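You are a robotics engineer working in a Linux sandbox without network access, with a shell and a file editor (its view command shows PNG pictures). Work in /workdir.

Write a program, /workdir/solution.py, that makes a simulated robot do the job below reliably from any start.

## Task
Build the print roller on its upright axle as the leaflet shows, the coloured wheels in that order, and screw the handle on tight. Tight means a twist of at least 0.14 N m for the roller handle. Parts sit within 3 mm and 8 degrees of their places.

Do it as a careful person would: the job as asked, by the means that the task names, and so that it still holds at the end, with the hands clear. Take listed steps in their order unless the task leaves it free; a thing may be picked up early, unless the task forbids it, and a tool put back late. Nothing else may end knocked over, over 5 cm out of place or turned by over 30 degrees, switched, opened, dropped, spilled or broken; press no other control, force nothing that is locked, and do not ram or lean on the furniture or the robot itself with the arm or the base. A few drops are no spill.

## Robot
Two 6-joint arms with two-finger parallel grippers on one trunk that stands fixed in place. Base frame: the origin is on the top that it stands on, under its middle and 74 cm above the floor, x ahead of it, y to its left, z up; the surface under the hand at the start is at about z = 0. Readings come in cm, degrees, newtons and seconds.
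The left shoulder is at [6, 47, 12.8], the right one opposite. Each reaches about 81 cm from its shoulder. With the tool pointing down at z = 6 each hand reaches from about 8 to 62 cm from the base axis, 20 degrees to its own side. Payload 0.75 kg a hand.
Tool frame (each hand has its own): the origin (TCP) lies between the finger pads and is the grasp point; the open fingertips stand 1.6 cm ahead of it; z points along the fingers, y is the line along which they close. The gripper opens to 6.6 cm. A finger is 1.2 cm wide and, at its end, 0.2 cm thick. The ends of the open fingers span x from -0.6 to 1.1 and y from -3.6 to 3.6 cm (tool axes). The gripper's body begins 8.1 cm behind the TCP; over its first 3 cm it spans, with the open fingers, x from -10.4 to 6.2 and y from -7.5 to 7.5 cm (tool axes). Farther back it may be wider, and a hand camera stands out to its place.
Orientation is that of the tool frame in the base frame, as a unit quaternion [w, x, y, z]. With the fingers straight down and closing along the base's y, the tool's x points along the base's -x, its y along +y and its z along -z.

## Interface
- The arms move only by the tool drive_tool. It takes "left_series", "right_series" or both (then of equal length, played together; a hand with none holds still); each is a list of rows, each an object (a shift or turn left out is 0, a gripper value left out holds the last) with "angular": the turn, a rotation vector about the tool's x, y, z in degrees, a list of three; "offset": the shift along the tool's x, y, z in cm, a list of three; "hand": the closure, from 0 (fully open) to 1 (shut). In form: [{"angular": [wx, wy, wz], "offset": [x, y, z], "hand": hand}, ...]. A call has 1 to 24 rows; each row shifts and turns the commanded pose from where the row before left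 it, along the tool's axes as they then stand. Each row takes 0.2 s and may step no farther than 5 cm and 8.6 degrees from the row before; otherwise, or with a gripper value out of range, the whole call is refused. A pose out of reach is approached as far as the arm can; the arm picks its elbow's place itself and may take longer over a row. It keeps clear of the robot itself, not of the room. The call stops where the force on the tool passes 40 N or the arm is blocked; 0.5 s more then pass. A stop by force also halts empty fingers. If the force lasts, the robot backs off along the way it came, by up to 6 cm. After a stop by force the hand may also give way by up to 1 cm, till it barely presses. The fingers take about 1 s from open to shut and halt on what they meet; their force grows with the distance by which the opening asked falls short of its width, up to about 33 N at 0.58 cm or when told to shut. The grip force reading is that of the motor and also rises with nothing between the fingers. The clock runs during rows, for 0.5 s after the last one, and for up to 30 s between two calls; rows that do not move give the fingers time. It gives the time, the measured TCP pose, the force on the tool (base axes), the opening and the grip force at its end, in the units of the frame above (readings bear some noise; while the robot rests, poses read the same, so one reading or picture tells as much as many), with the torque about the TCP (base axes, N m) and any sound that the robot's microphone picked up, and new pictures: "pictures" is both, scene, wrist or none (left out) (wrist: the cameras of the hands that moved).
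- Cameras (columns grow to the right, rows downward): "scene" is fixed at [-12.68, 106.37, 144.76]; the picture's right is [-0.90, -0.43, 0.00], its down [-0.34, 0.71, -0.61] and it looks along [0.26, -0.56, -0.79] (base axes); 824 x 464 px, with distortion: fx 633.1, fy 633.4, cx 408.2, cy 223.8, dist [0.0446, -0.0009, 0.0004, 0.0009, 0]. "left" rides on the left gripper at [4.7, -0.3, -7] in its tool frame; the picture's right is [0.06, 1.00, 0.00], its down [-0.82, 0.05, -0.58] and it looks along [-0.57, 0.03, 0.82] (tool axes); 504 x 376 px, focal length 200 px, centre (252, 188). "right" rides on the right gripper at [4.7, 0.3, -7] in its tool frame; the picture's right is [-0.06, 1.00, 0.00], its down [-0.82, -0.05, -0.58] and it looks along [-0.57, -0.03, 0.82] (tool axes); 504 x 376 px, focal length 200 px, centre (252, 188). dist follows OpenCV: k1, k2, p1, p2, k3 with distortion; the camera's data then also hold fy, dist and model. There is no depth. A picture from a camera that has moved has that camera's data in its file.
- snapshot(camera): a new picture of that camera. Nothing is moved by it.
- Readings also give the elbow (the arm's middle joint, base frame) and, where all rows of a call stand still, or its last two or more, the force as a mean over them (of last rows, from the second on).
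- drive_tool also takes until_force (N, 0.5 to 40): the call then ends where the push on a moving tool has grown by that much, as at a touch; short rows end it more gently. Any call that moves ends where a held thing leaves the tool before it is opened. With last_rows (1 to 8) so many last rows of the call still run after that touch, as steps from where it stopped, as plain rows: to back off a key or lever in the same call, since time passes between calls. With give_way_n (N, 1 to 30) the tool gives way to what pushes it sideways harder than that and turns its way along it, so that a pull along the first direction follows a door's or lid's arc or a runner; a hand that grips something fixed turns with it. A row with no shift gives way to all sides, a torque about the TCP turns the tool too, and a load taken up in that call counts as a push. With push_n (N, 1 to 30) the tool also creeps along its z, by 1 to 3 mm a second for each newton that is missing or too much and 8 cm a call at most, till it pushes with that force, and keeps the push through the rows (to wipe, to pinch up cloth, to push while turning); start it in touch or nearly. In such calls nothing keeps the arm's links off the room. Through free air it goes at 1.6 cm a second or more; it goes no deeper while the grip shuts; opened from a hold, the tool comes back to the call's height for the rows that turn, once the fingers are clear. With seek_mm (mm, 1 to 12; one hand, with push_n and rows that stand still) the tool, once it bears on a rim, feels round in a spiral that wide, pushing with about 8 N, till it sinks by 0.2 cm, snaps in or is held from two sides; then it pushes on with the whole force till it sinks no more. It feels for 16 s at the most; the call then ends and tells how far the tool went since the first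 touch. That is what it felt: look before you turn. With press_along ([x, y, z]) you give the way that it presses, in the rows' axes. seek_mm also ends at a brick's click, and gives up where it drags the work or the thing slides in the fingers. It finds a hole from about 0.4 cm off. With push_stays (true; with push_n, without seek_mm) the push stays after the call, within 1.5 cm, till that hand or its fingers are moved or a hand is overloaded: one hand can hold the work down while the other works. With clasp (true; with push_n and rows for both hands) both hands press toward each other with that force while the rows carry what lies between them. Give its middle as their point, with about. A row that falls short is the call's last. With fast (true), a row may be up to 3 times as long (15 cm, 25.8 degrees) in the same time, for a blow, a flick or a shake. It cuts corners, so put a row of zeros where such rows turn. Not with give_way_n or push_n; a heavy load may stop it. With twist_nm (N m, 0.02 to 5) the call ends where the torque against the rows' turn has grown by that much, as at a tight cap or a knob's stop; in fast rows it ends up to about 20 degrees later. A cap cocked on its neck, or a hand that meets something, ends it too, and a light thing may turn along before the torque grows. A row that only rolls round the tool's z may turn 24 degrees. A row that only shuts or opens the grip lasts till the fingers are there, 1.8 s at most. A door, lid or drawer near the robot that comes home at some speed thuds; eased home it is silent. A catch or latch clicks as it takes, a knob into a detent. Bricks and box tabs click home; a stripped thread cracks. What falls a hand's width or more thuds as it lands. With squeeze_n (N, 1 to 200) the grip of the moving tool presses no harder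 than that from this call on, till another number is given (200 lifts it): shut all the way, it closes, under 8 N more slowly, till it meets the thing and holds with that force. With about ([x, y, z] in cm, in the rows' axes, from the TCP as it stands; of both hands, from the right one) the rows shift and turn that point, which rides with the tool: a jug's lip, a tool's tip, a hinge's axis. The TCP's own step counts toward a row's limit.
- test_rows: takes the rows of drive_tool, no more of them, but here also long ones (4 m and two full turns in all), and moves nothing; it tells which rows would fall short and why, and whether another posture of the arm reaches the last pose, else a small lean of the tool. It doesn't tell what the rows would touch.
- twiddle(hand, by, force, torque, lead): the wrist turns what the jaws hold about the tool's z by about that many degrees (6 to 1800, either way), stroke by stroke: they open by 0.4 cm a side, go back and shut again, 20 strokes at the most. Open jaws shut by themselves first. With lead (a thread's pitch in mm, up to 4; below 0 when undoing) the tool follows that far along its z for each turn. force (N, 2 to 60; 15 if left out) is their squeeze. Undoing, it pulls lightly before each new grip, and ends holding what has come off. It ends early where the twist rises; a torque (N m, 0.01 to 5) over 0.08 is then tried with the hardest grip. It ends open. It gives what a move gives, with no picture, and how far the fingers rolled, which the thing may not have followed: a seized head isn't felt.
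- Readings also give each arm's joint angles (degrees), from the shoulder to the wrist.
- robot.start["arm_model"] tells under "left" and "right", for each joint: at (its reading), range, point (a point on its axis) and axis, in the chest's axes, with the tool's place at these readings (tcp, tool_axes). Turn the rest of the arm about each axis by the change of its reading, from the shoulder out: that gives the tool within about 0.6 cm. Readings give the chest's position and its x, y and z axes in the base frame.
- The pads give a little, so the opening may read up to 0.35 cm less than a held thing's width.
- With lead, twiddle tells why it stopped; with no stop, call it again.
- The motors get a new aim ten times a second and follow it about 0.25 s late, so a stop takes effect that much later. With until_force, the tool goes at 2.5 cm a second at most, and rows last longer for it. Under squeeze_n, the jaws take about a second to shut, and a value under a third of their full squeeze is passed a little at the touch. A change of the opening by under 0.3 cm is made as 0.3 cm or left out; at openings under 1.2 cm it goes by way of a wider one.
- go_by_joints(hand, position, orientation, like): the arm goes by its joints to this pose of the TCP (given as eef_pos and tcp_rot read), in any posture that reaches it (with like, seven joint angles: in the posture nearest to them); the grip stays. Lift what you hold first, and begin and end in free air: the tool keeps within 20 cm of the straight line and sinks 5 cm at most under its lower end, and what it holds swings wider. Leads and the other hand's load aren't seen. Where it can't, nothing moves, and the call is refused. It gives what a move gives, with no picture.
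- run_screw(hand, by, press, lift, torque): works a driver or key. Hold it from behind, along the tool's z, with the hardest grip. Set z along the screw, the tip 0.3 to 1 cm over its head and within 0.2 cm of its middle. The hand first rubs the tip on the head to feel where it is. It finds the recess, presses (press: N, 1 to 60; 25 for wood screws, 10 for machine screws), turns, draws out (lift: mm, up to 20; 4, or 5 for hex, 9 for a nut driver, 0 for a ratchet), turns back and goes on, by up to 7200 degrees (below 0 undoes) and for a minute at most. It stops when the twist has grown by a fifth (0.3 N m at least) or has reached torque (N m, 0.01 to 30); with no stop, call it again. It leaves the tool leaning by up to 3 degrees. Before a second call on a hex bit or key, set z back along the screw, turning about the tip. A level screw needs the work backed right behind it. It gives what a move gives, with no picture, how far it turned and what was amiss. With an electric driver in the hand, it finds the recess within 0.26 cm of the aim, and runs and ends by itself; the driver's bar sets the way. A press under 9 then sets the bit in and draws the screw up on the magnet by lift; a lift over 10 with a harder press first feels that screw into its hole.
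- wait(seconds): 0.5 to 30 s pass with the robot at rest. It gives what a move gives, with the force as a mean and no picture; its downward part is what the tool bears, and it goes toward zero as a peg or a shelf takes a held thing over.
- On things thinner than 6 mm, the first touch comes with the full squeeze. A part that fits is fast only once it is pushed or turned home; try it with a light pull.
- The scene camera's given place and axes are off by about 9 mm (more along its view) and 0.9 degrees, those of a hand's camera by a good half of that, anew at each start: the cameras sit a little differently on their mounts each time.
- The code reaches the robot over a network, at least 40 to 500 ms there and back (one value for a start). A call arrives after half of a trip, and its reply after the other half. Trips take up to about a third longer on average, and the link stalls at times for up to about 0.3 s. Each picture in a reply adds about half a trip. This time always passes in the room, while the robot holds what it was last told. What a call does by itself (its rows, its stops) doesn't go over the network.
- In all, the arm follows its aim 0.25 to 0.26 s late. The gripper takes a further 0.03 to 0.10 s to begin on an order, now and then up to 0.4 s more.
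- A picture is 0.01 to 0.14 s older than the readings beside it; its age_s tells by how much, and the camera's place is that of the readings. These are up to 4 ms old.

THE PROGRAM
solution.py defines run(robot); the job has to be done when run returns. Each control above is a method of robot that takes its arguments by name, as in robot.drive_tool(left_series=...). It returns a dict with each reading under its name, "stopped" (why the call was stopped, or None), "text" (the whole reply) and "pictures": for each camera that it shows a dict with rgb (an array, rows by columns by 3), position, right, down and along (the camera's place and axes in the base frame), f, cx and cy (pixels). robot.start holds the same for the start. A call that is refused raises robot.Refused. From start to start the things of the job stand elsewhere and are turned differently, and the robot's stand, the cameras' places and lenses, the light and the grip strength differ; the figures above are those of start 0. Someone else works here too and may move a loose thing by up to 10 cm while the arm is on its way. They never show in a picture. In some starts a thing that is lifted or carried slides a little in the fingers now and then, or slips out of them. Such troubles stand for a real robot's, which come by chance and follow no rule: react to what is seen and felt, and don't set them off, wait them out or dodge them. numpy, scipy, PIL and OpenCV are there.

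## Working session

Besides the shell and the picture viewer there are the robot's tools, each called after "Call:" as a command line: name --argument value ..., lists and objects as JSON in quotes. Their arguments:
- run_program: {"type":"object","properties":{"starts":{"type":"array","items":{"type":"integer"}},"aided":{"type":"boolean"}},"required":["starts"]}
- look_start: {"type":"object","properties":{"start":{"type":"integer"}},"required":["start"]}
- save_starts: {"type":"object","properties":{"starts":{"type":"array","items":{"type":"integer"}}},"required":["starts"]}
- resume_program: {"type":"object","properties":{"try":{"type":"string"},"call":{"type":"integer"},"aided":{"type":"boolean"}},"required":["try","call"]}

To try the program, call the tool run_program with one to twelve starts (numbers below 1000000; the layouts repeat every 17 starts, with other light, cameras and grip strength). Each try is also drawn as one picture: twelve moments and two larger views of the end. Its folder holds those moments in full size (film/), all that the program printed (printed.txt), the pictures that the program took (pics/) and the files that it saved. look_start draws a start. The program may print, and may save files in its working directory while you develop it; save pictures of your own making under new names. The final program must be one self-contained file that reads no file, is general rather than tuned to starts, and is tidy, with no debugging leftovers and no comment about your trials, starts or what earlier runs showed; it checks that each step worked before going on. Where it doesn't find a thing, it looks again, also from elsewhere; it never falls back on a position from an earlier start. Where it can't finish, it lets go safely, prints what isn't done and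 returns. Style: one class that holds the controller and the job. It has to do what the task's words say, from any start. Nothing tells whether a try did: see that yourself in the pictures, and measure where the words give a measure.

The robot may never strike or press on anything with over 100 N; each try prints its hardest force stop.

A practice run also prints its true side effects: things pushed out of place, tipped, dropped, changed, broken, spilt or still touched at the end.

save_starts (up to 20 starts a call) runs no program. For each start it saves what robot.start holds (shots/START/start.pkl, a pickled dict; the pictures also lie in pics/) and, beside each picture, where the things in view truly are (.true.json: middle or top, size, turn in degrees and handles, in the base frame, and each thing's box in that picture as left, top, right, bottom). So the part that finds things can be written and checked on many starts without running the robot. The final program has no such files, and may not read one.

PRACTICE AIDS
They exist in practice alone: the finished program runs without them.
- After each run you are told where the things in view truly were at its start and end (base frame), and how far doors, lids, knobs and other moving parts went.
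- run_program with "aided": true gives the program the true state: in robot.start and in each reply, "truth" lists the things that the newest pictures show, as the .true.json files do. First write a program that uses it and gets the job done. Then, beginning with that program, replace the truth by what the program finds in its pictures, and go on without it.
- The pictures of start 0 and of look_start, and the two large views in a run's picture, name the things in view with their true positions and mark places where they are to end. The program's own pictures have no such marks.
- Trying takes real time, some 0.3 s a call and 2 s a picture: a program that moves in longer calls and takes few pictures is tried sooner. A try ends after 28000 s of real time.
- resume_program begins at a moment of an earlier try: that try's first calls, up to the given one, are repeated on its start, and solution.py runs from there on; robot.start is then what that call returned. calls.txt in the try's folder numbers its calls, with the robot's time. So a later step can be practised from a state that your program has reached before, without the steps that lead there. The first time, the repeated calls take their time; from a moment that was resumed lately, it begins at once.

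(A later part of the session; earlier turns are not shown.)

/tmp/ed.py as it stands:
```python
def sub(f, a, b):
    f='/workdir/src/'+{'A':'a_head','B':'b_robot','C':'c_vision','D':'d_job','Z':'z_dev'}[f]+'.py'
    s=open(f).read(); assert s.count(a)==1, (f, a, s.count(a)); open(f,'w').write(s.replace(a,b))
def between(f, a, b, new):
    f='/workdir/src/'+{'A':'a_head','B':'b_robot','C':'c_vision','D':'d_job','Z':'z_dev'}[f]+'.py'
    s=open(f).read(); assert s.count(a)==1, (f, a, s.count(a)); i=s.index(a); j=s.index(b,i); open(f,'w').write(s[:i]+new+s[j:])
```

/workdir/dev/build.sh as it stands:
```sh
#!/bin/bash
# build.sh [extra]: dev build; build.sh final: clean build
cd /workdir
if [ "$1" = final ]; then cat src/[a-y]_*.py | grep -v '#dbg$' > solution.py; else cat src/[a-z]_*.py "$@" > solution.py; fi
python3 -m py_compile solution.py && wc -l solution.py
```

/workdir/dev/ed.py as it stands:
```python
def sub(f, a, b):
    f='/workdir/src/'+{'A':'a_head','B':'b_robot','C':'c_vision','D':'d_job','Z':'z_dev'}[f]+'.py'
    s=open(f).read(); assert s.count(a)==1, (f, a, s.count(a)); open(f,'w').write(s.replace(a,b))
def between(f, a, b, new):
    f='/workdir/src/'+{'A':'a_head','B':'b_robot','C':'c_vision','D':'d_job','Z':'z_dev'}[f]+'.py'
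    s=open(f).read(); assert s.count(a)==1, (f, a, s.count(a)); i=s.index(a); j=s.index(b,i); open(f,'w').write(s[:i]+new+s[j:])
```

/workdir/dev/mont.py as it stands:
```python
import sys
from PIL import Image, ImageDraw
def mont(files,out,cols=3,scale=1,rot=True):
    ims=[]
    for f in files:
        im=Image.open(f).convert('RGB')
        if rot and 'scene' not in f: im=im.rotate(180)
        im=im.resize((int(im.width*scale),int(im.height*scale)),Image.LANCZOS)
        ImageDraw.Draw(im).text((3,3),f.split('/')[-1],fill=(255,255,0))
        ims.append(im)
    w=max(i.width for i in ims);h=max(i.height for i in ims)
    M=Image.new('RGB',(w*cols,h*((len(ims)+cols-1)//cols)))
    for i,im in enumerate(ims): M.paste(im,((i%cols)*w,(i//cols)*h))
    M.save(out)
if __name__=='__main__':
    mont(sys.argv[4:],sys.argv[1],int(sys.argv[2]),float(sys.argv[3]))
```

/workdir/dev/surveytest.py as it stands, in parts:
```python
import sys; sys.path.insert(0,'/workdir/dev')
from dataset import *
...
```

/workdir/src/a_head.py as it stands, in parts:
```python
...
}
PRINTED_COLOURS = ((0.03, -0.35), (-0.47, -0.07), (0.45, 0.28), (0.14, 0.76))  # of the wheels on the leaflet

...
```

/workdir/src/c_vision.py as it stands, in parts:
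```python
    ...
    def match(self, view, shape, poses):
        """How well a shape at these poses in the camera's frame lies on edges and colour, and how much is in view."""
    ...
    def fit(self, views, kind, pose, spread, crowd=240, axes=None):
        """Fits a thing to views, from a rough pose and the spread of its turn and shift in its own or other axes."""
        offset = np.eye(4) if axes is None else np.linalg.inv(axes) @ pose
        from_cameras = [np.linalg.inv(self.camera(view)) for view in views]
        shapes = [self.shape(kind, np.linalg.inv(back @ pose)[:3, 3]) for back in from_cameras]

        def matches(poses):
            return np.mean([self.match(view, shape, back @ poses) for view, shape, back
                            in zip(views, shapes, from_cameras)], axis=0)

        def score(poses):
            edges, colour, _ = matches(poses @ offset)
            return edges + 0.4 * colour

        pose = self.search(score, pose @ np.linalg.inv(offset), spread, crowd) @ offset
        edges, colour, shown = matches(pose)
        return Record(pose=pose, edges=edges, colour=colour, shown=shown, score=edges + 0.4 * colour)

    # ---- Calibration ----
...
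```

View /tmp/a.png

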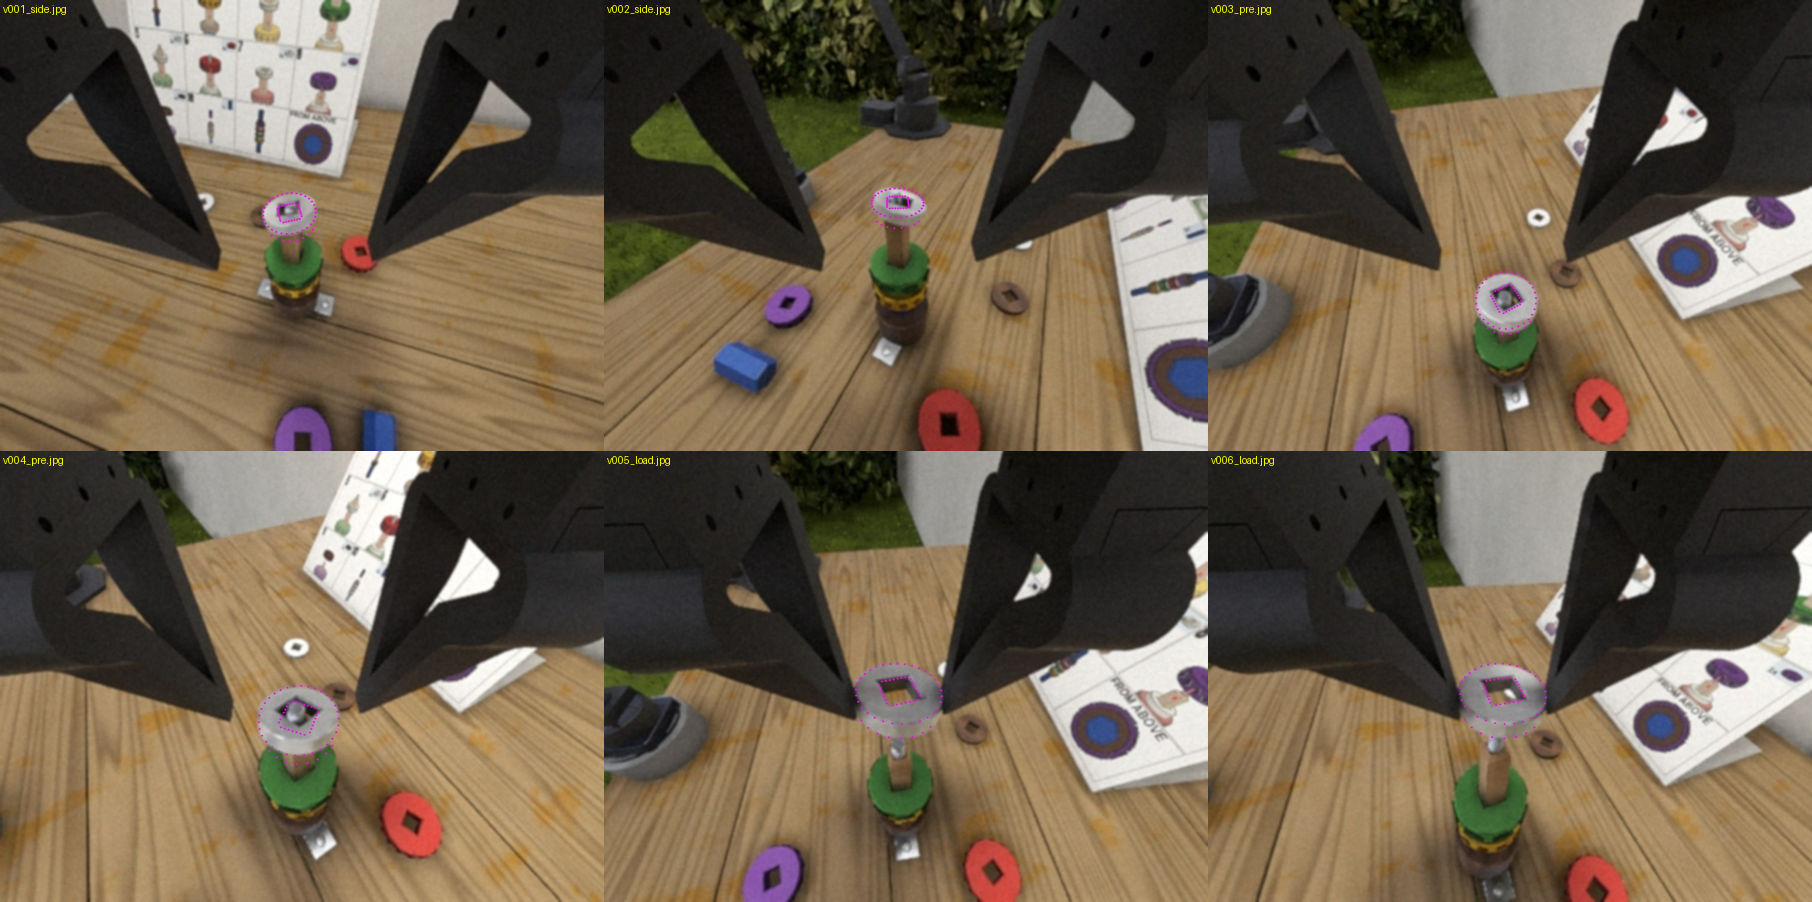

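```bash
cd /workdir; grep -v -e follow -e nudge runs/034_start301/out.txt | cut -c1-190 | sed -n '91,150p'; R=runs/034_start301;  python dev/mont.py /tmp/a.png 3 0.6 $(ls $R/v*.jpg | sed -n '27,32p'); cat > /tmp/st.py <<'E'
import glob,re,numpy as np,collections
D=collections.defaultdict(list)
for f in sorted(glob.glob('runs/02[4-9]_*/out.txt')+glob.glob('runs/03*/out.txt')):
    for l in open(f):
        m=re.match(r'\[(\d+)\] (confirm|SEATED) (.*?) ([\d.]+) ([-\d.]+) ([\d.]+) ',l)
        if m: D[m.group(2),m.group(3)].append((float(m.group(4)),float(m.group(5))))
for k,v in sorted(D.items()):
    v=np.array(v); print(k,len(v),sorted(map(tuple,v.tolist()))[:14])
E
python /tmp/st.py
```

```text
[667] TAKE end disc [41.83 -3.66  0.45] right cost 0.01 joints [ 49.32  46.87  56.72   3.14  73.28 -32.48] pitch -4.0
[668] confirm end disc 0.42 0.94 1.0 moved [ 0.    0.    4.4  -0.04 -0.    0.  ]
[668] TROUBLE the end disc is not where it was
[671] new place end disc [41.82 -3.62  0.45] 0.52 0.94
[672] TAKE end disc [41.82 -3.62  0.45] right cost 0.01 joints [ 48.99  47.72  55.1    4.32  75.08 -54.95] pitch -4.0
[673] confirm end disc 0.44 0.94 1.0 moved [ 0.    0.    3.47 -0.02 -0.01  0.  ]
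[674] confirm end disc 0.4 0.94 1.0 moved [0.   0.   5.08 0.01 0.03 0.  ]
[674] TROUBLE the end disc is not where it was
[678] new place end disc [41.87 -3.68  0.45] 0.52 0.94
[679] TAKE end disc [41.87 -3.68  0.45] right cost 0.01 joints [ 48.69  49.04  52.58   5.04  77.95 -81.34] pitch -4.0
[680] confirm end disc 0.5 0.94 1.0 moved [ 0.    0.   -2.85 -0.14  0.05  0.  ]
[681] confirm end disc 0.43 0.94 1.0 moved [ 0.    0.   -4.71  0.07 -0.03  0.  ]
[681] TROUBLE the end disc is not where it was
[686] new place end disc [41.83 -3.65  0.45] 0.52 0.94
[687] TAKE end disc [41.83 -3.65  0.45] right cost 0.02 joints [  48.76   50.67   49.46    4.9    81.31 -108.24] pitch -4.0
[689] confirm end disc 0.49 0.94 1.0 moved [ 0.    0.    1.32 -0.04 -0.06  0.  ]
[690] confirm end disc 0.48 0.94 1.0 moved [0.   0.   1.14 0.01 0.02 0.  ]
[690] height -0.02
[692] gripped 4.25 [ 0.03 -0.07  0.05]
[693] load 0.5 0.94 1.0 change [ 0.08  0.02 -1.88  0.01  0.04 -0.02]
[693]   squared 1.26
[693] mounting 0.01 -3.99 [0.24 0.02 1.32]
[696] load 0.51 0.94 1.0 change [ 0.41 -0.21 -1.02 -0.01 -0.01 -0.01]
[696]   squared -0.24
[697] lower 18.9 0.0 [0.13 0.12 0.01]
[704] load 0.5 0.94 1.0 change [ 0.31  0.12 -0.58 -0.01 -0.02 -0.03]
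[704]   squared -0.58
[705] lower 17.45 0.0 [ 0.09 -0.   -0.01]
[706] lower 15.7 0 [0.24 0.12 0.36]
[708] SEATED end disc 0.51 0.94 1.0 [ 0.    0.   -0.   -0.03 -0.07  0.36]
[713] CENTRE 0.52 0.94 [ 0.    0.    3.15  0.1   0.04 -0.07] 0.69 [ 0.05 -0.03 -0.01]
[716] confirm handle 0.7 0.95 1.0 moved [ 0.    0.06  0.    0.04  0.   -0.09]
[716] bore 1.0 43.21 40.91 1.06
[717] TAKE handle [ 19.14 -23.49   1.28] right cost 2.02 joints [ 42.98  18.05 117.67  22.91  75.56  24.8 ] pitch 36.0
[719] confirm handle 0.71 0.95 1.0 moved [ 0.    0.33  0.   -0.02  0.    0.19]
[720] confirm handle 0.69 0.95 1.0 moved [0.   0.42 0.   0.01 0.   0.03]
[720] height -0.02
[723] gripped 2.86 [-0.14 -0.1  -0.22]
[724] load 0.71 0.95 1.0 change [ 0.1  -0.35  0.35 -0.   -0.04 -0.03]
[724]   squared 0.35
[724] mounting inf -54.0 [ 0.76 -0.    0.82]
[725] SET DOWN handle [ 34.6  -31.69   2.75] joints [   8.9    31.26   99.46   32.12   95.5  -152.75] pitch -54.0
[727] load 0.57 0.95 1.0 change [ 0.06 -0.66  6.83 -0.03 -0.    0.03]
[727]   again 0.58 0.95 1.0 change [ 0.07 -0.42  8.67 -0.   -0.01  0.04] SLID
[727]   squared 8.67
[727] TROUBLE the handle has moved in the fingers
[728] mounting inf -54.1 [ 0.72 -0.    0.81]
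[729] SET DOWN handle [ 34.67 -35.73   2.75] joints [ 40.72  28.96 104.06 -30.18  93.57 150.32] pitch -54.1
[732] load 0.53 0.95 1.0 change [-0.32  0.55  5.28  0.03  0.24 -0.05]
[732]   again 0.59 0.95 1.0 change [-0.25  0.47 10.6   0.02  0.27 -0.05] SLID
[732]   wide 0.6 0.95 1.0 [-0.35  0.14 12.45  0.03  0.31 -0.04]
[732]   squared 10.6
[732] TROUBLE the handle has moved in the fingers
[733] mounting inf -53.75 [ 0.92 -0.03  0.61]
[734] SET DOWN handle [ 28.29 -27.73   2.75] joints [  19.84   26.45  108.45   32.05   91.62 -154.8 ] pitch -53.75
[737] load 0.61 0.95 1.0 change [ 0.32 -0.08  2.46  0.04  0.02  0.01]
[737]   squared 2.46
[738] load 0.52 0.95 1.0 change [-0.72  0.33  0.44  0.02  0.04  0.04]
[738]   squared 0.44
[745] confirm handle 0.61 0.95 1.0 moved [0.   0.   4.96 0.24 0.37 0.  ]
('SEATED', 'end disc') 28 [(0.49, 0.77), (0.51, 0.93), (0.51, 0.94), (0.53, 0.84), (0.53, 0.91), (0.54, 0.87), (0.54, 0.93), (0.55, 0.88), (0.55, 0.89), (0.56, 0.92), (0.56, 0.94), (0.57, 0.89), (0.57, 0.91), (0.57, 0.91)]
('SEATED', 'green wheel') 30 [(0.32, 0.5), (0.43, 0.71), (0.5, 0.71), (0.5, 0.71), (0.51, 0.71), (0.52, 0.73), (0.52, 0.74), (0.53, 0.71), (0.53, 0.71), (0.54, 0.69), (0.54, 0.71), (0.54, 0.71), (0.54, 0.72), (0.55, 0.71)]
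('SEATED', 'purple wheel') 28 [(0.5, 0.88), (0.57, 0.93), (0.59, 0.86), (0.6, 0.88), (0.6, 0.92), (0.62, 0.88), (0.62, 0.88), (0.62, 0.88), (0.62, 0.93), (0.62, 0.94), (0.63, 0.87), (0.63, 0.94), (0.64, 0.82), (0.65, 0.82)]
('SEATED', 'red wheel') 29 [(0.48, 0.76), (0.52, 0.75), (0.52, 0.76), (0.53, 0.76), (0.53, 0.79), (0.54, 0.76), (0.55, 0.71), (0.55, 0.71), (0.55, 0.71), (0.55, 0.71), (0.55, 0.76), (0.56, 0.74), (0.56, 0.76), (0.56, 0.76)]
('SEATED', 'spacer') 88 [(0.28, 0.23), (0.39, 0.58), (0.49, 0.7), (0.52, 0.69), (0.53, 0.63), (0.53, 0.65), (0.53, 0.68), (0.54, 0.64), (0.54, 0.69), (0.54, 0.7), (0.54, 0.76), (0.55, 0.65), (0.55, 0.69), (0.55, 0.71)]
('SEATED', 'yellow wheel') 31 [(0.29, 0.76), (0.35, 0.6), (0.36, 0.64), (0.38, 0.64), (0.39, 0.64), (0.43, 0.67), (0.44, 0.75), (0.48, 0.76), (0.49, 0.78), (0.51, 0.76), (0.51, 0.76), (0.52, 0.76), (0.53, 0.76), (0.55, 0.71)]
('confirm', 'end disc') 90 [(0.37, 0.94), (0.4, 0.94), (0.41, 0.94), (0.42, 0.94), (0.42, 0.94), (0.42, 0.94), (0.43, 0.92), (0.43, 0.94), (0.43, 0.94), (0.43, 0.94), (0.43, 0.94), (0.44, 0.94), (0.44, 0.94), (0.44, 0.94)]
('confirm', 'green wheel') 78 [(0.2, 0.0), (0.6, 0.94), (0.61, 0.94), (0.61, 0.94), (0.62, 0.94), (0.62, 0.94), (0.62, 0.94), (0.63, 0.94), (0.63, 0.94), (0.63, 0.94), (0.63, 0.94), (0.63, 0.94), (0.63, 0.94), (0.63, 0.94)]
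('confirm', 'handle') 249 [(0.22, 0.0), (0.29, 0.0), (0.38, 0.85), (0.51, 0.94), (0.53, 0.94), (0.53, 0.95), (0.54, 0.95), (0.54, 0.95), (0.55, 0.94), (0.55, 0.95), (0.55, 0.95), (0.55, 0.95), (0.55, 0.95), (0.56, 0.94)]
('confirm', 'purple wheel') 56 [(0.62, 0.94), (0.63, 0.94), (0.63, 0.94), (0.63, 0.94), (0.64, 0.94), (0.65, 0.94), (0.65, 0.94), (0.65, 0.94), (0.65, 0.94), (0.66, 0.94), (0.67, 0.94), (0.67, 0.94), (0.67, 0.94), (0.67, 0.94)]
('confirm', 'red wheel') 66 [(0.19, 0.0), (0.61, 0.94), (0.61, 0.94), (0.62, 0.94), (0.62, 0.94), (0.63, 0.94), (0.63, 0.94), (0.64, 0.94), (0.64, 0.94), (0.64, 0.94), (0.65, 0.94), (0.65, 0.94), (0.65, 0.94), (0.65, 0.94)]
('confirm', 'spacer') 231 [(0.14, 0.0), (0.52, 0.84), (0.54, 0.75), (0.54, 0.94), (0.58, 0.46), (0.61, 0.35), (0.61, 0.94), (0.63, 0.93), (0.64, 0.94), (0.64, 0.94), (0.65, 0.94), (0.65, 0.94), (0.66, 0.94), (0.69, 0.87)]
('confirm', 'yellow wheel') 67 [(0.18, 0.06), (0.23, 0.0), (0.56, 0.93), (0.63, 0.94), (0.66, 0.94), (0.67, 0.94), (0.67, 0.94), (0.68, 0.94), (0.69, 0.94), (0.69, 0.94), (0.69, 0.94), (0.69, 0.94), (0.7, 0.94), (0.7, 0.94)]
```

View /tmp/a.png

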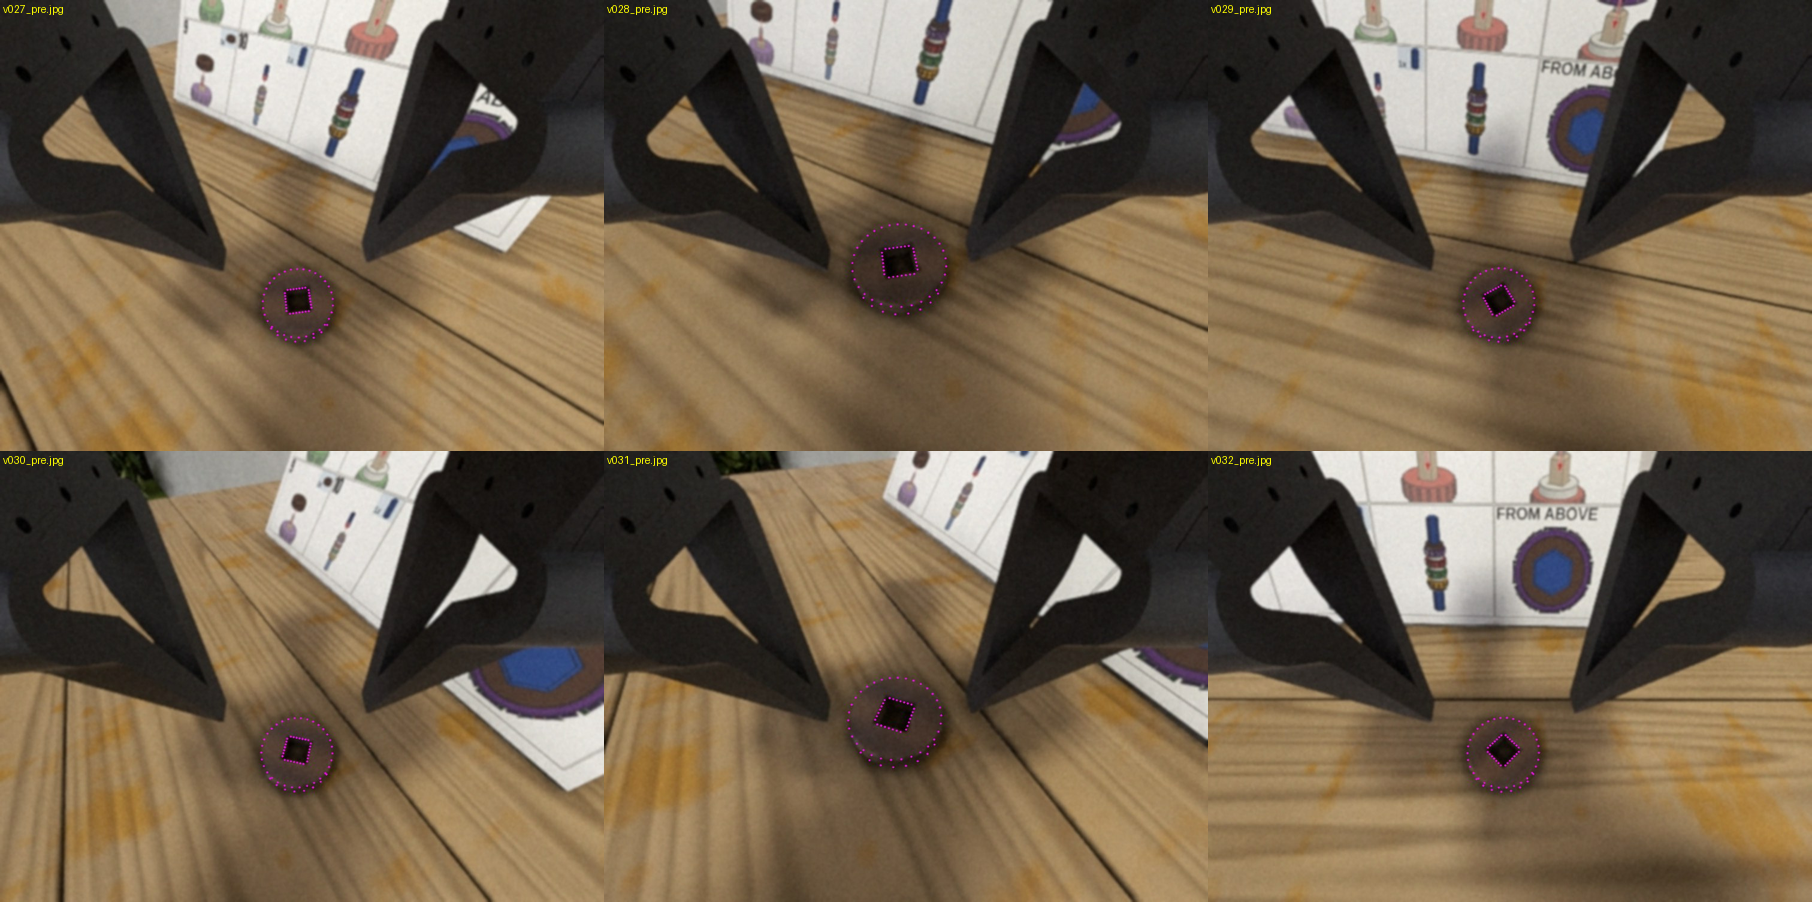

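```bash
cd /workdir; cat > /tmp/e.py <<'E'
import sys; sys.path.insert(0,'/workdir/dev')
from ed import *
sub('A','''PRINTED_COLOURS =''','''FAINT_EDGES = {"end disc": 0.1}  # allowance in the score of a part that is dark against the wood
PRINTED_COLOURS =''')
sub('C','''        edges, colour, shown = matches(pose)
''','''        edges, colour, shown = matches(pose)
        edges += FAINT_EDGES.get(kind, 0)
''')
E
python /tmp/e.py; (OMP_NUM_THREADS=1 python dev/surveytest.py 0/2 > /tmp/s0.txt 2>&1 &  OMP_NUM_THREADS=1 python dev/surveytest.py 1/2 > /tmp/s1.txt 2>&1 ) > /dev/null & grep -v -e follow -e nudge runs/033_start302/out.txt | sed -n '/^\[26[0-9]\]/,$p' | cut -c1-170 | awk 'NR<60 || NR>108' | head -120
```

```text
[260] confirm handle 0.76 0.95 1.0 moved [-0.    0.8   0.   -0.1   0.    0.12]
[260] bore -1.0 61.85 59.91 1.03
[264] TAKE handle [48.93  3.17  1.28] left cost 5.57 joints [-45.18  56.66  37.76  -2.22  74.13   6.13] pitch -10.0
[266] confirm handle 0.64 0.95 1.0 moved [-0.   -0.54  0.   -0.12  0.    0.2 ]
[267] confirm handle 0.6 0.95 1.0 moved [-0.   -1.02  0.   -0.    0.   -0.08]
[267] height -0.11
[271] gripped 2.86 [ 0.21  0.13 -0.01]
[272] load 0.52 0.95 1.0 change [-0.91  0.83 -4.08 -0.11  0.23  0.01]
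[272]   again 0.59 0.95 1.0 change [ -1.15   1.38 -12.77  -0.05   0.29   0.  ] SLID
[272]   wide 0.67 0.95 1.0 [-1.41  0.76 39.44 -0.05  0.24  0.  ] SLID
[272] mounting inf -98.47 [ 0.83 -0.05  0.29]
[273] SET DOWN handle [28.17 23.66  1.28] joints [-49.55   4.81 128.52   8.88  40.08 -58.3 ] pitch -8.47
[275] load 0.69 0.95 1.0 change [ 0.53  0.06 -2.56  0.08  0.07 -0.01]
[276] load 0.68 0.95 1.0 change [ 0.52 -0.53 -0.7   0.02  0.03 -0.01]
[281] confirm handle 0.67 0.89 1.0 moved [ 0.   -0.24 -0.   -0.94  0.   -0.04]
[281] TROUBLE the handle is not where it was
[284] new place handle [28.16 22.79  1.28] 0.71 0.95
[288] confirm handle 0.67 0.95 1.0 moved [ 0.   -0.21 -0.    0.    0.    0.03]
[288] bore -1.0 35.01 34.67 1.01
[289] TAKE handle [28.13 22.78  1.28] left cost 1.92 joints [-32.77  32.55  96.9  -24.35  90.84 154.01] pitch -47.0
[290] confirm handle 0.55 0.95 0.75 moved [-0.   -0.04  0.   -0.   -0.   -0.03]
[291] confirm handle 0.55 0.95 1.0 moved [-0.   -0.04  0.   -0.02 -0.    0.08]
[291] height 0.02
[294] gripped 2.86 [-0.05 -0.05 -0.2 ]
[295] load 0.68 0.68 1.0 change [-0.35 -0.61 -0.7   0.01 -0.05 -0.02]
[295] mounting inf 42.63 [-0.24 -0.01  0.94]
[296] SET DOWN handle [28.3  31.76  2.75] joints [-32.85  23.75 106.3   -3.01  91.01  -4.73] pitch 42.63
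[298] load 0.71 0.95 1.0 change [ 0.46  0.35  0.81 -0.01  0.01  0.01]
[299] load 0.63 0.95 1.0 change [-0.55 -0.24  0.61  0.01 -0.02  0.01]
[304] confirm handle 0.65 0.95 1.0 moved [0.   0.   0.28 0.02 0.1  0.  ]
[304] bore 1.0 94.03 94.23 1.0
[305] TAKE handle [28.37 31.69  2.75] left cost 0.02 joints [-34.5   -2.67 135.36  -0.94  45.78 143.56] pitch 0.0
[306] confirm handle 0.64 0.95 1.0 moved [ 0.    0.    0.91  0.04 -0.08  0.  ]
[307] confirm handle 0.63 0.89 1.0 moved [0.   0.   0.06 0.01 0.01 0.  ]
[307] height 0.05
[310] gripped 2.53 [ 0.02  0.   -0.17]
[311] load 0.59 0.95 1.0 change [-0.28 -0.18 -0.39  0.01  0.   -0.02]
[311] mounting 0.02 0.4 [-0.02  0.01 -0.3 ]
[315] load 0.66 0.95 1.0 change [ 0.13  0.22  0.12  0.    0.   -0.01]
[316] lower 18.9 0.0 [ 0.04 -0.11  0.21]
[320] load 0.68 0.95 1.0 change [-0.03 -0.06  0.22  0.    0.   -0.01]
[321] lower 17.9 0.0 [ 0.02 -0.08  0.34]
[322] lower 19.2 0.0 [-0.04 -0.06  0.12]
[323] lower 18.9 0.0 [-0.04 -0.1   0.19]
[328] load 0.66 0.95 1.0 change [ 0.02  0.03 -0.07  0.   -0.   -0.  ]
[329] lower 17.9 0.0 [-0.03  0.01  0.42]
[330] lower 19.2 0.0 [ 0.03 -0.05  0.11]
[331] lower 18.9 0.0 [-0.04 -0.05  0.19]
[333] load 0.66 0.95 1.0 change [-0.  0. -0. -0.  0.  0.]
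[334] lower 17.9 0.0 [-0.03 -0.02  0.42]
[335] lower 19.2 0.0 [ 0.02 -0.08  0.17]
[336] lower 18.9 0.0 [-0.06 -0.09  0.19]
[339] load 0.65 0.95 1.0 change [-0.  0. -0.  0. -0.  0.]
[340] lower 17.9 0.0 [-0.04 -0.21  0.35]
[341] lower 19.2 0.0 [ 0.03 -0.1   0.16]
[342] lower 18.9 0.0 [-0.07 -0.06  0.14]
[344] load 0.62 0.95 1.0 change [-1.18 -0.79  0.53 -0.02  0.02  0.01]
[345] lower 17.9 0.0 [-0.13 -0.05  0.29]
[346] lower 19.2 0.0 [-0.12 -0.02  0.08]
[429] load 0.66 0.95 1.0 change [ 0.94  0.8   0.47  0.05 -0.05 -0.08]
[430] lower 17.9 0.0 [-0.14  0.    0.48]
[431] lower 19.2 0.0 [-0.02 -0.07 -0.  ]
[432] SET DOWN handle [42.55  4.61  2.75] joints [-49.56  47.25  53.84   0.02  77.22  98.93] pitch 0.95
[435] load 0.63 0.95 1.0 change [ 0.43  0.05 -0.81  0.01 -0.02 -0.01]
[436] load 0.57 0.95 1.0 change [ 0.15  0.15 -0.33 -0.   -0.   -0.01]
[439] TROUBLE the handle does not go over the stud
[445] CENTRE 0.57 0.87 [ 0.    0.    2.1  -0.04 -0.01 -0.09] 0.73 [ 0.   -0.03 -0.09]
[448] confirm handle 0.66 0.95 1.0 moved [0.   0.   0.4  0.04 0.03 0.  ]
[448] bore 1.0 94.93 93.2 1.02
[449] TAKE handle [42.58  4.57  2.75] left cost 0.02 joints [-49.19  47.61  53.31  -0.94  77.55  98.75] pitch 0.0
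[450] confirm handle 0.66 0.89 1.0 moved [ 0.    0.   -1.22  0.05 -0.02  0.  ]
[451] confirm handle 0.63 0.95 1.0 moved [ 0.    0.   -1.47 -0.01 -0.03  0.  ]
[451] height -0.03
[454] gripped 2.53 [-0.05 -0.08 -0.13]
[455] load 0.62 0.95 1.0 change [-0.23 -0.08  0.06  0.02 -0.01 -0.05]
[455] mounting 0.02 0.18 [ 0.06  0.01 -0.23]
[459] load 0.65 0.95 1.0 change [ 0.2   0.23  0.43  0.    0.   -0.02]
[460] lower 18.9 0.0 [-0.07 -0.09  0.06]
[462] load 0.67 0.95 1.0 change [-0.07 -0.07  0.06  0.    0.    0.  ]
[463] lower 17.9 0.0 [-0.07 -0.05  0.14]
[464] lower 17.45 0.0 [-0.05 -0.05  0.21]
[470] handle 0.74 0.95 1.0 [ 0.    0.   -0.25  0.02  0.06  0.4 ]
[474] stroke 122.02 [0.13, 0.13, 0.02] [0.7, -0.4, -0.3] 2.53 [-0.16 -0.04 20.35] None
[479] handle 0.74 0.95 1.0 [0.   0.   1.86 0.05 0.07 0.31]
[485] stroke 119.7 [0.12, 0.2, 0.01] [0.0, -0.3, 4.5] 2.53 [-0.05  0.03 19.76] None
[490] handle 0.74 0.95 1.0 [0.   0.   2.25 0.02 0.06 0.25]
[496] stroke 118.78 [-0.06, 0.17, 0.05] [-0.9, 0.9, 1.3] 2.53 [ 0.02 -0.08 19.98] None
[501] handle 0.72 0.95 1.0 [0.   0.   3.23 0.02 0.08 0.15]
[507] stroke 118.2 [0.1, 0.18, 0.02] [-0.5, -0.1, 5.3] 2.53 [ 0.02 -0.05 19.99] None
[512] handle 0.74 0.95 1.0 [0.   0.   3.49 0.01 0.09 0.06]
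[517] stroke 111.83 [-0.27, -0.13, 0.0] [-1.6, 1.4, -0.2] 2.53 [-0.08  0.12 20.08] stopped in row 23 (left hand): the torque grew by the amount asked; the commanded pose 
[518]    tighten 112.87 -0.01 2.53
[519]    tighten 114.72 0.07 2.53
[520]    tighten 116.54 0.11 2.53
[521]    tighten 118.33 0.17 2.53
[522]    tighten 120.08 0.23 2.53
[523]    tighten 121.78 0.27 2.53
[524]    tighten 124.15 0.24 2.53
[525]    tighten 125.78 0.25 2.53
[526]    tighten 127.96 0.27 2.53
[527]    tighten 129.56 0.42 2.55
[532] handle 0.7 0.95 1.0 [ 0.    0.   -3.54  0.02  0.05 -0.02]
[537] cpu 53.9
```

```bash
cd /workdir; grep -B1 -E "lower 17.9" runs/033_start302/out.txt | grep -v "^--" | cut -c1-170 | paste - - | sed -e 's/follow left.*xyz//' | cut -c1-170; grep CENTRE runs/033_start302/out.txt; cat > /tmp/st.py <<'E'
import glob,re,numpy as np
for f in sorted(glob.glob('runs/02[4-9]_*/out.txt')+glob.glob('runs/03*/out.txt')):
    L=[l for l in open(f) if re.match(r'\[\d+\] lower (18.9|17.9) ',l)]
    S=[(float(a.split()[-1].strip(']')),float(b.split()[-1].strip(']'))) for a,b in zip(L,L[1:]) if ' 17.9 ' in b]
    print(f.split('/')[1],S)
E
python /tmp/st.py
```

```text
[321]     [ 0.02 -0.08  0.34] F [2.7, -5.3, 0.8] w 2.53 course [0 0 1 1 0 0]	[321] lower 17.9 0.0 [ 0.02 -0.08  0.34]
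[329]     [-0.03  0.    0.42] F [2.5, -5.0, 2.0] w 2.53 course [1 0 1 1 0 1]	[329] lower 17.9 0.0 [-0.03  0.01  0.42]
[334]     [-0.03 -0.02  0.42] F [3.3, -5.4, 2.6] w 2.53 course [1 0 1 1 0 0]	[334] lower 17.9 0.0 [-0.03 -0.02  0.42]
[340]     [-0.04 -0.21  0.35] F [2.1, -4.4, 13.1] w 2.55 course [0 1 1 1 0 0]	[340] lower 17.9 0.0 [-0.04 -0.21  0.35]
[345]     [-0.13 -0.05  0.29] F [3.2, -4.0, 0.9] w 2.53 course [1 0 1 0 0 1]	[345] lower 17.9 0.0 [-0.13 -0.05  0.29]
[352]     [-0.11 -0.16  0.43] F [2.9, -5.5, 2.1] w 2.53 course [1 0 1 0 0 1]	[352] lower 17.9 0.0 [-0.11 -0.16  0.43]
[358]     [-0.09 -0.11  0.45] F [3.6, -4.7, 2.6] w 2.53 course [1 0 1 0 0 1]	[358] lower 17.9 0.0 [-0.1  -0.11  0.45]
[363]     [-0.02 -0.14  0.47] F [2.7, -5.1, 1.6] w 2.53 course [1 0 1 0 0 0]	[363] lower 17.9 0.0 [-0.03 -0.14  0.47]
[369]     [-0.11 -0.15  0.47] F [3.8, -5.4, 2.7] w 2.53 course [0 0 1 0 0 1]	[369] lower 17.9 0.0 [-0.11 -0.15  0.47]
[375]     [-0.15 -0.09  0.46] F [3.7, -4.6, 2.9] w 2.53 course [0 0 1 1 0 1]	[375] lower 17.9 0.0 [-0.15 -0.09  0.46]
[381]     [-0.18 -0.1   0.45] F [3.0, -5.1, 2.0] w 2.53 course [0 0 1 1 0 0]	[381] lower 17.9 0.0 [-0.19 -0.1   0.45]
[387]     [-0.04 -0.    0.45] F [3.3, -5.4, 3.2] w 2.53 course [1 0 1 1 0 1]	[387] lower 17.9 0.0 [-0.04 -0.    0.45]
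[393]     [ 0.   -0.16  0.4 ] F [1.1, -3.9, 14.9] w 2.53 course [1 1 1 1 0 1]	[393] lower 17.9 0.0 [-0.   -0.16  0.4 ]
[398]     [ 0.04 -0.13  0.41] F [2.1, -3.0, 14.6] w 2.53 course [1 1 1 0 0 0]	[398] lower 17.9 0.0 [ 0.04 -0.13  0.41]
[405]     [ 0.02 -0.21  0.41] F [1.6, -3.3, 13.6] w 2.53 course [1 1 1 0 0 0]	[405] lower 17.9 0.0 [ 0.02 -0.2   0.41]
[412]     [-0.07  0.    0.44] F [3.2, -5.8, 2.7] w 2.53 course [1 0 1 0 0 1]	[412] lower 17.9 0.0 [-0.07  0.    0.44]
[423]     [-0.04 -0.19  0.54] F [1.3, -2.0, 13.4] w 2.53 course [0 1 1 1 0 0]	[423] lower 17.9 0.0 [-0.04 -0.18  0.54]
[430]     [-0.14  0.    0.48] F [-1.5, 1.7, 5.6] w 2.53 course [0 1 1 1 0 1]	[430] lower 17.9 0.0 [-0.14  0.    0.48]
[463]     [-0.07 -0.05  0.14] F [2.9, -5.5, 1.2] w 2.53 course [1 0 1 1 0 1]	[463] lower 17.9 0.0 [-0.07 -0.05  0.14]
[254] CENTRE 0.57 0.89 [ 0.    0.   -1.33 -0.02 -0.05  0.04] 0.75 [ 0.05 -0.06 -0.02]
[445] CENTRE 0.57 0.87 [ 0.    0.    2.1  -0.04 -0.01 -0.09] 0.73 [ 0.   -0.03 -0.09]
024_start11 [(0.04, -0.15)]
024_start21 [(-0.06, -0.06)]
024_start28 [(0.03, 0.02)]
024_start45 []
025_start21 [(-0.06, 0.46), (-0.02, 0.46), (0.05, 0.37), (0.23, 0.31), (-0.13, 0.33), (-0.06, -0.14)]
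025_start24 [(0.01, -0.15)]
025_start28 [(-0.01, 0.39), (0.06, 0.11)]
025_start45 [(-0.22, -0.11)]
025_start47 [(0.01, 0.47), (0.01, 0.44), (0.12, 0.43), (-0.02, 0.42), (-0.05, 0.13)]
025_start50 [(-0.11, -0.24)]
025_start62 [(-0.09, -0.06)]
025_start79 [(0.18, 0.05)]
026_start0 [(0.17, 0.19)]Traceback (most recent call last):
  File "/tmp/st.py", line 4, in <module>
    S=[(float(a.split()[-1].strip(']')),float(b.split()[-1].strip(']'))) for a,b in zip(L,L[1:]) if ' 17.9 ' in b]
                                        ~~~~~^^^^^^^^^^^^^^^^^^^^^^^^^^
ValueError: could not convert string to float: ''
```

```bash
sleep 400; cat /tmp/s0.txt /tmp/s1.txt | cut -c1-260; pgrep -f surveytest
```

```text
019_start10 OK  9 leaflet True axle 0.16 parts 0.20 cpu 11 weak [] false []
022_start12 OK  9 leaflet True axle 0.17 parts 0.21 cpu 16 weak [] false []
019_start14 OK  9 leaflet True axle 0.15 parts 0.20 cpu 16 weak [] false []
018_start16 BAD 9 leaflet True axle 0.13 parts 17.51 cpu 18 weak [] false [('spacer', np.float64(0.81), np.float64(0.94), 7, array([13., 30.]))]
022_start6 OK  9 leaflet True axle 0.17 parts 0.16 cpu 13 weak [] false []
018_start8 OK  9 leaflet True axle 0.11 parts 0.15 cpu 14 weak [] false []
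022_start18 OK  9 leaflet True axle 0.16 parts 0.15 cpu 17 weak [] false []
022_start20 OK  9 leaflet True axle 0.02 parts 0.14 cpu 13 weak [] false []
022_start22 OK  9 leaflet True axle 0.17 parts 0.23 cpu 14 weak [] false []
022_start42 OK  9 leaflet True axle 0.15 parts 0.13 cpu 14 weak [] false []
025_start50 BAD 9 leaflet True axle 0.11 parts 17.50 cpu 18 weak [] false [('spacer', np.float64(0.82), np.float64(0.94), 7, array([13., 30.]))]
025_start45 OK  9 leaflet True axle 0.26 parts 0.25 cpu 15 weak [] false []
025_start62 OK  9 leaflet True axle 0.36 parts 0.31 cpu 14 weak [] false []
026_start0 OK  9 leaflet True axle 0.25 parts 0.20 cpu 16 weak [] false []
026_start2 OK  9 leaflet True axle 0.13 parts 0.25 cpu 15 weak [] false []
026_start4 OK  9 leaflet True axle 0.05 parts 0.19 cpu 14 weak [] false []
027_start100 OK  9 leaflet True axle 0.26 parts 0.22 cpu 15 weak [] false []
027_start102 OK  9 leaflet True axle 0.15 parts 0.17 cpu 17 weak [] false []
027_start104 OK  9 leaflet True axle 0.12 parts 0.23 cpu 14 weak [] false []
027_start106 OK  9 leaflet True axle 0.14 parts 0.12 cpu 17 weak [] false []
027_start108 OK  9 leaflet True axle 0.10 parts 0.16 cpu 12 weak [] false []
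027_start110 OK  9 leaflet True axle 0.13 parts 0.15 cpu 15 weak [] false []
029_start200 OK  9 leaflet True axle 0.18 parts 0.10 cpu 14 weak [] false []
029_start202 OK  9 leaflet True axle 0.29 parts 0.20 cpu 13 weak [] false []
029_start204 OK  9 leaflet True axle 0.10 parts 0.18 cpu 13 weak [] false []
029_start206 OK  9 leaflet True axle 0.05 parts 0.21 cpu 11 weak [] false []
024_start11 OK  9 leaflet True axle 0.37 parts 0.32 cpu 16 weak [] false []
018_start13 OK  9 leaflet True axle 0.19 parts 0.17 cpu 17 weak [] false []
019_start15 OK  9 leaflet True axle 0.16 parts 0.20 cpu 19 weak [] false []
018_start17 OK  9 leaflet True axle 0.16 parts 0.08 cpu 17 weak [] false []
019_start7 OK  9 leaflet True axle 0.25 parts 0.24 cpu 15 weak [] false []
018_start9 OK  9 leaflet True axle 0.15 parts 0.14 cpu 15 weak [] false []
022_start19 OK  9 leaflet True axle 0.07 parts 0.20 cpu 14 weak [] false []
025_start21 OK  9 leaflet True axle 0.08 parts 0.12 cpu 14 weak [] false []
022_start34 OK  9 leaflet True axle 0.17 parts 0.13 cpu 16 weak [] false []
025_start47 OK  9 leaflet True axle 0.16 parts 0.26 cpu 18 weak [] false []
025_start28 OK  9 leaflet True axle 0.16 parts 0.22 cpu 16 weak [] false []
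025_start24 OK  9 leaflet True axle 0.14 parts 0.18 cpu 14 weak [('purple wheel', np.float64(0.69), np.float64(0.78), 7)] false []
025_start79 OK  9 leaflet True axle 0.25 parts 0.29 cpu 15 weak [] false []
026_start1 OK  9 leaflet True axle 0.19 parts 0.30 cpu 13 weak [] false []
026_start3 OK  9 leaflet True axle 0.08 parts 0.24 cpu 14 weak [] false []
026_start5 OK  9 leaflet True axle 0.23 parts 0.25 cpu 14 weak [('purple wheel', np.float64(0.73), np.float64(0.79), 3)] false []
027_start101 BAD 9 leaflet True axle 0.07 parts 17.47 cpu 14 weak [] false [('spacer', np.float64(0.78), np.float64(0.94), 7, array([13., 30.]))]
027_start103 OK  9 leaflet True axle 0.18 parts 0.20 cpu 16 weak [] false []
027_start105 OK  9 leaflet True axle 0.03 parts 0.22 cpu 13 weak [] false []
027_start107 OK  9 leaflet True axle 0.13 parts 0.84 cpu 15 weak [] false []
027_start109 OK  9 leaflet True axle 0.19 parts 0.24 cpu 15 weak [('purple wheel', np.float64(0.71), np.float64(0.76), 7)] false []
027_start111 OK  9 leaflet True axle 0.18 parts 0.17 cpu 15 weak [] false []
029_start201 OK  9 leaflet True axle 0.05 parts 0.13 cpu 17 weak [] false []
029_start203 BAD 9 leaflet True axle 0.09 parts 17.47 cpu 14 weak [] false [('spacer', np.float64(0.85), np.float64(0.94), 7, array([13., 30.]))]
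10472
10473
```

```bash
cd /workdir; sleep 45; dev/build.sh
```

```text
1589 solution.py
```

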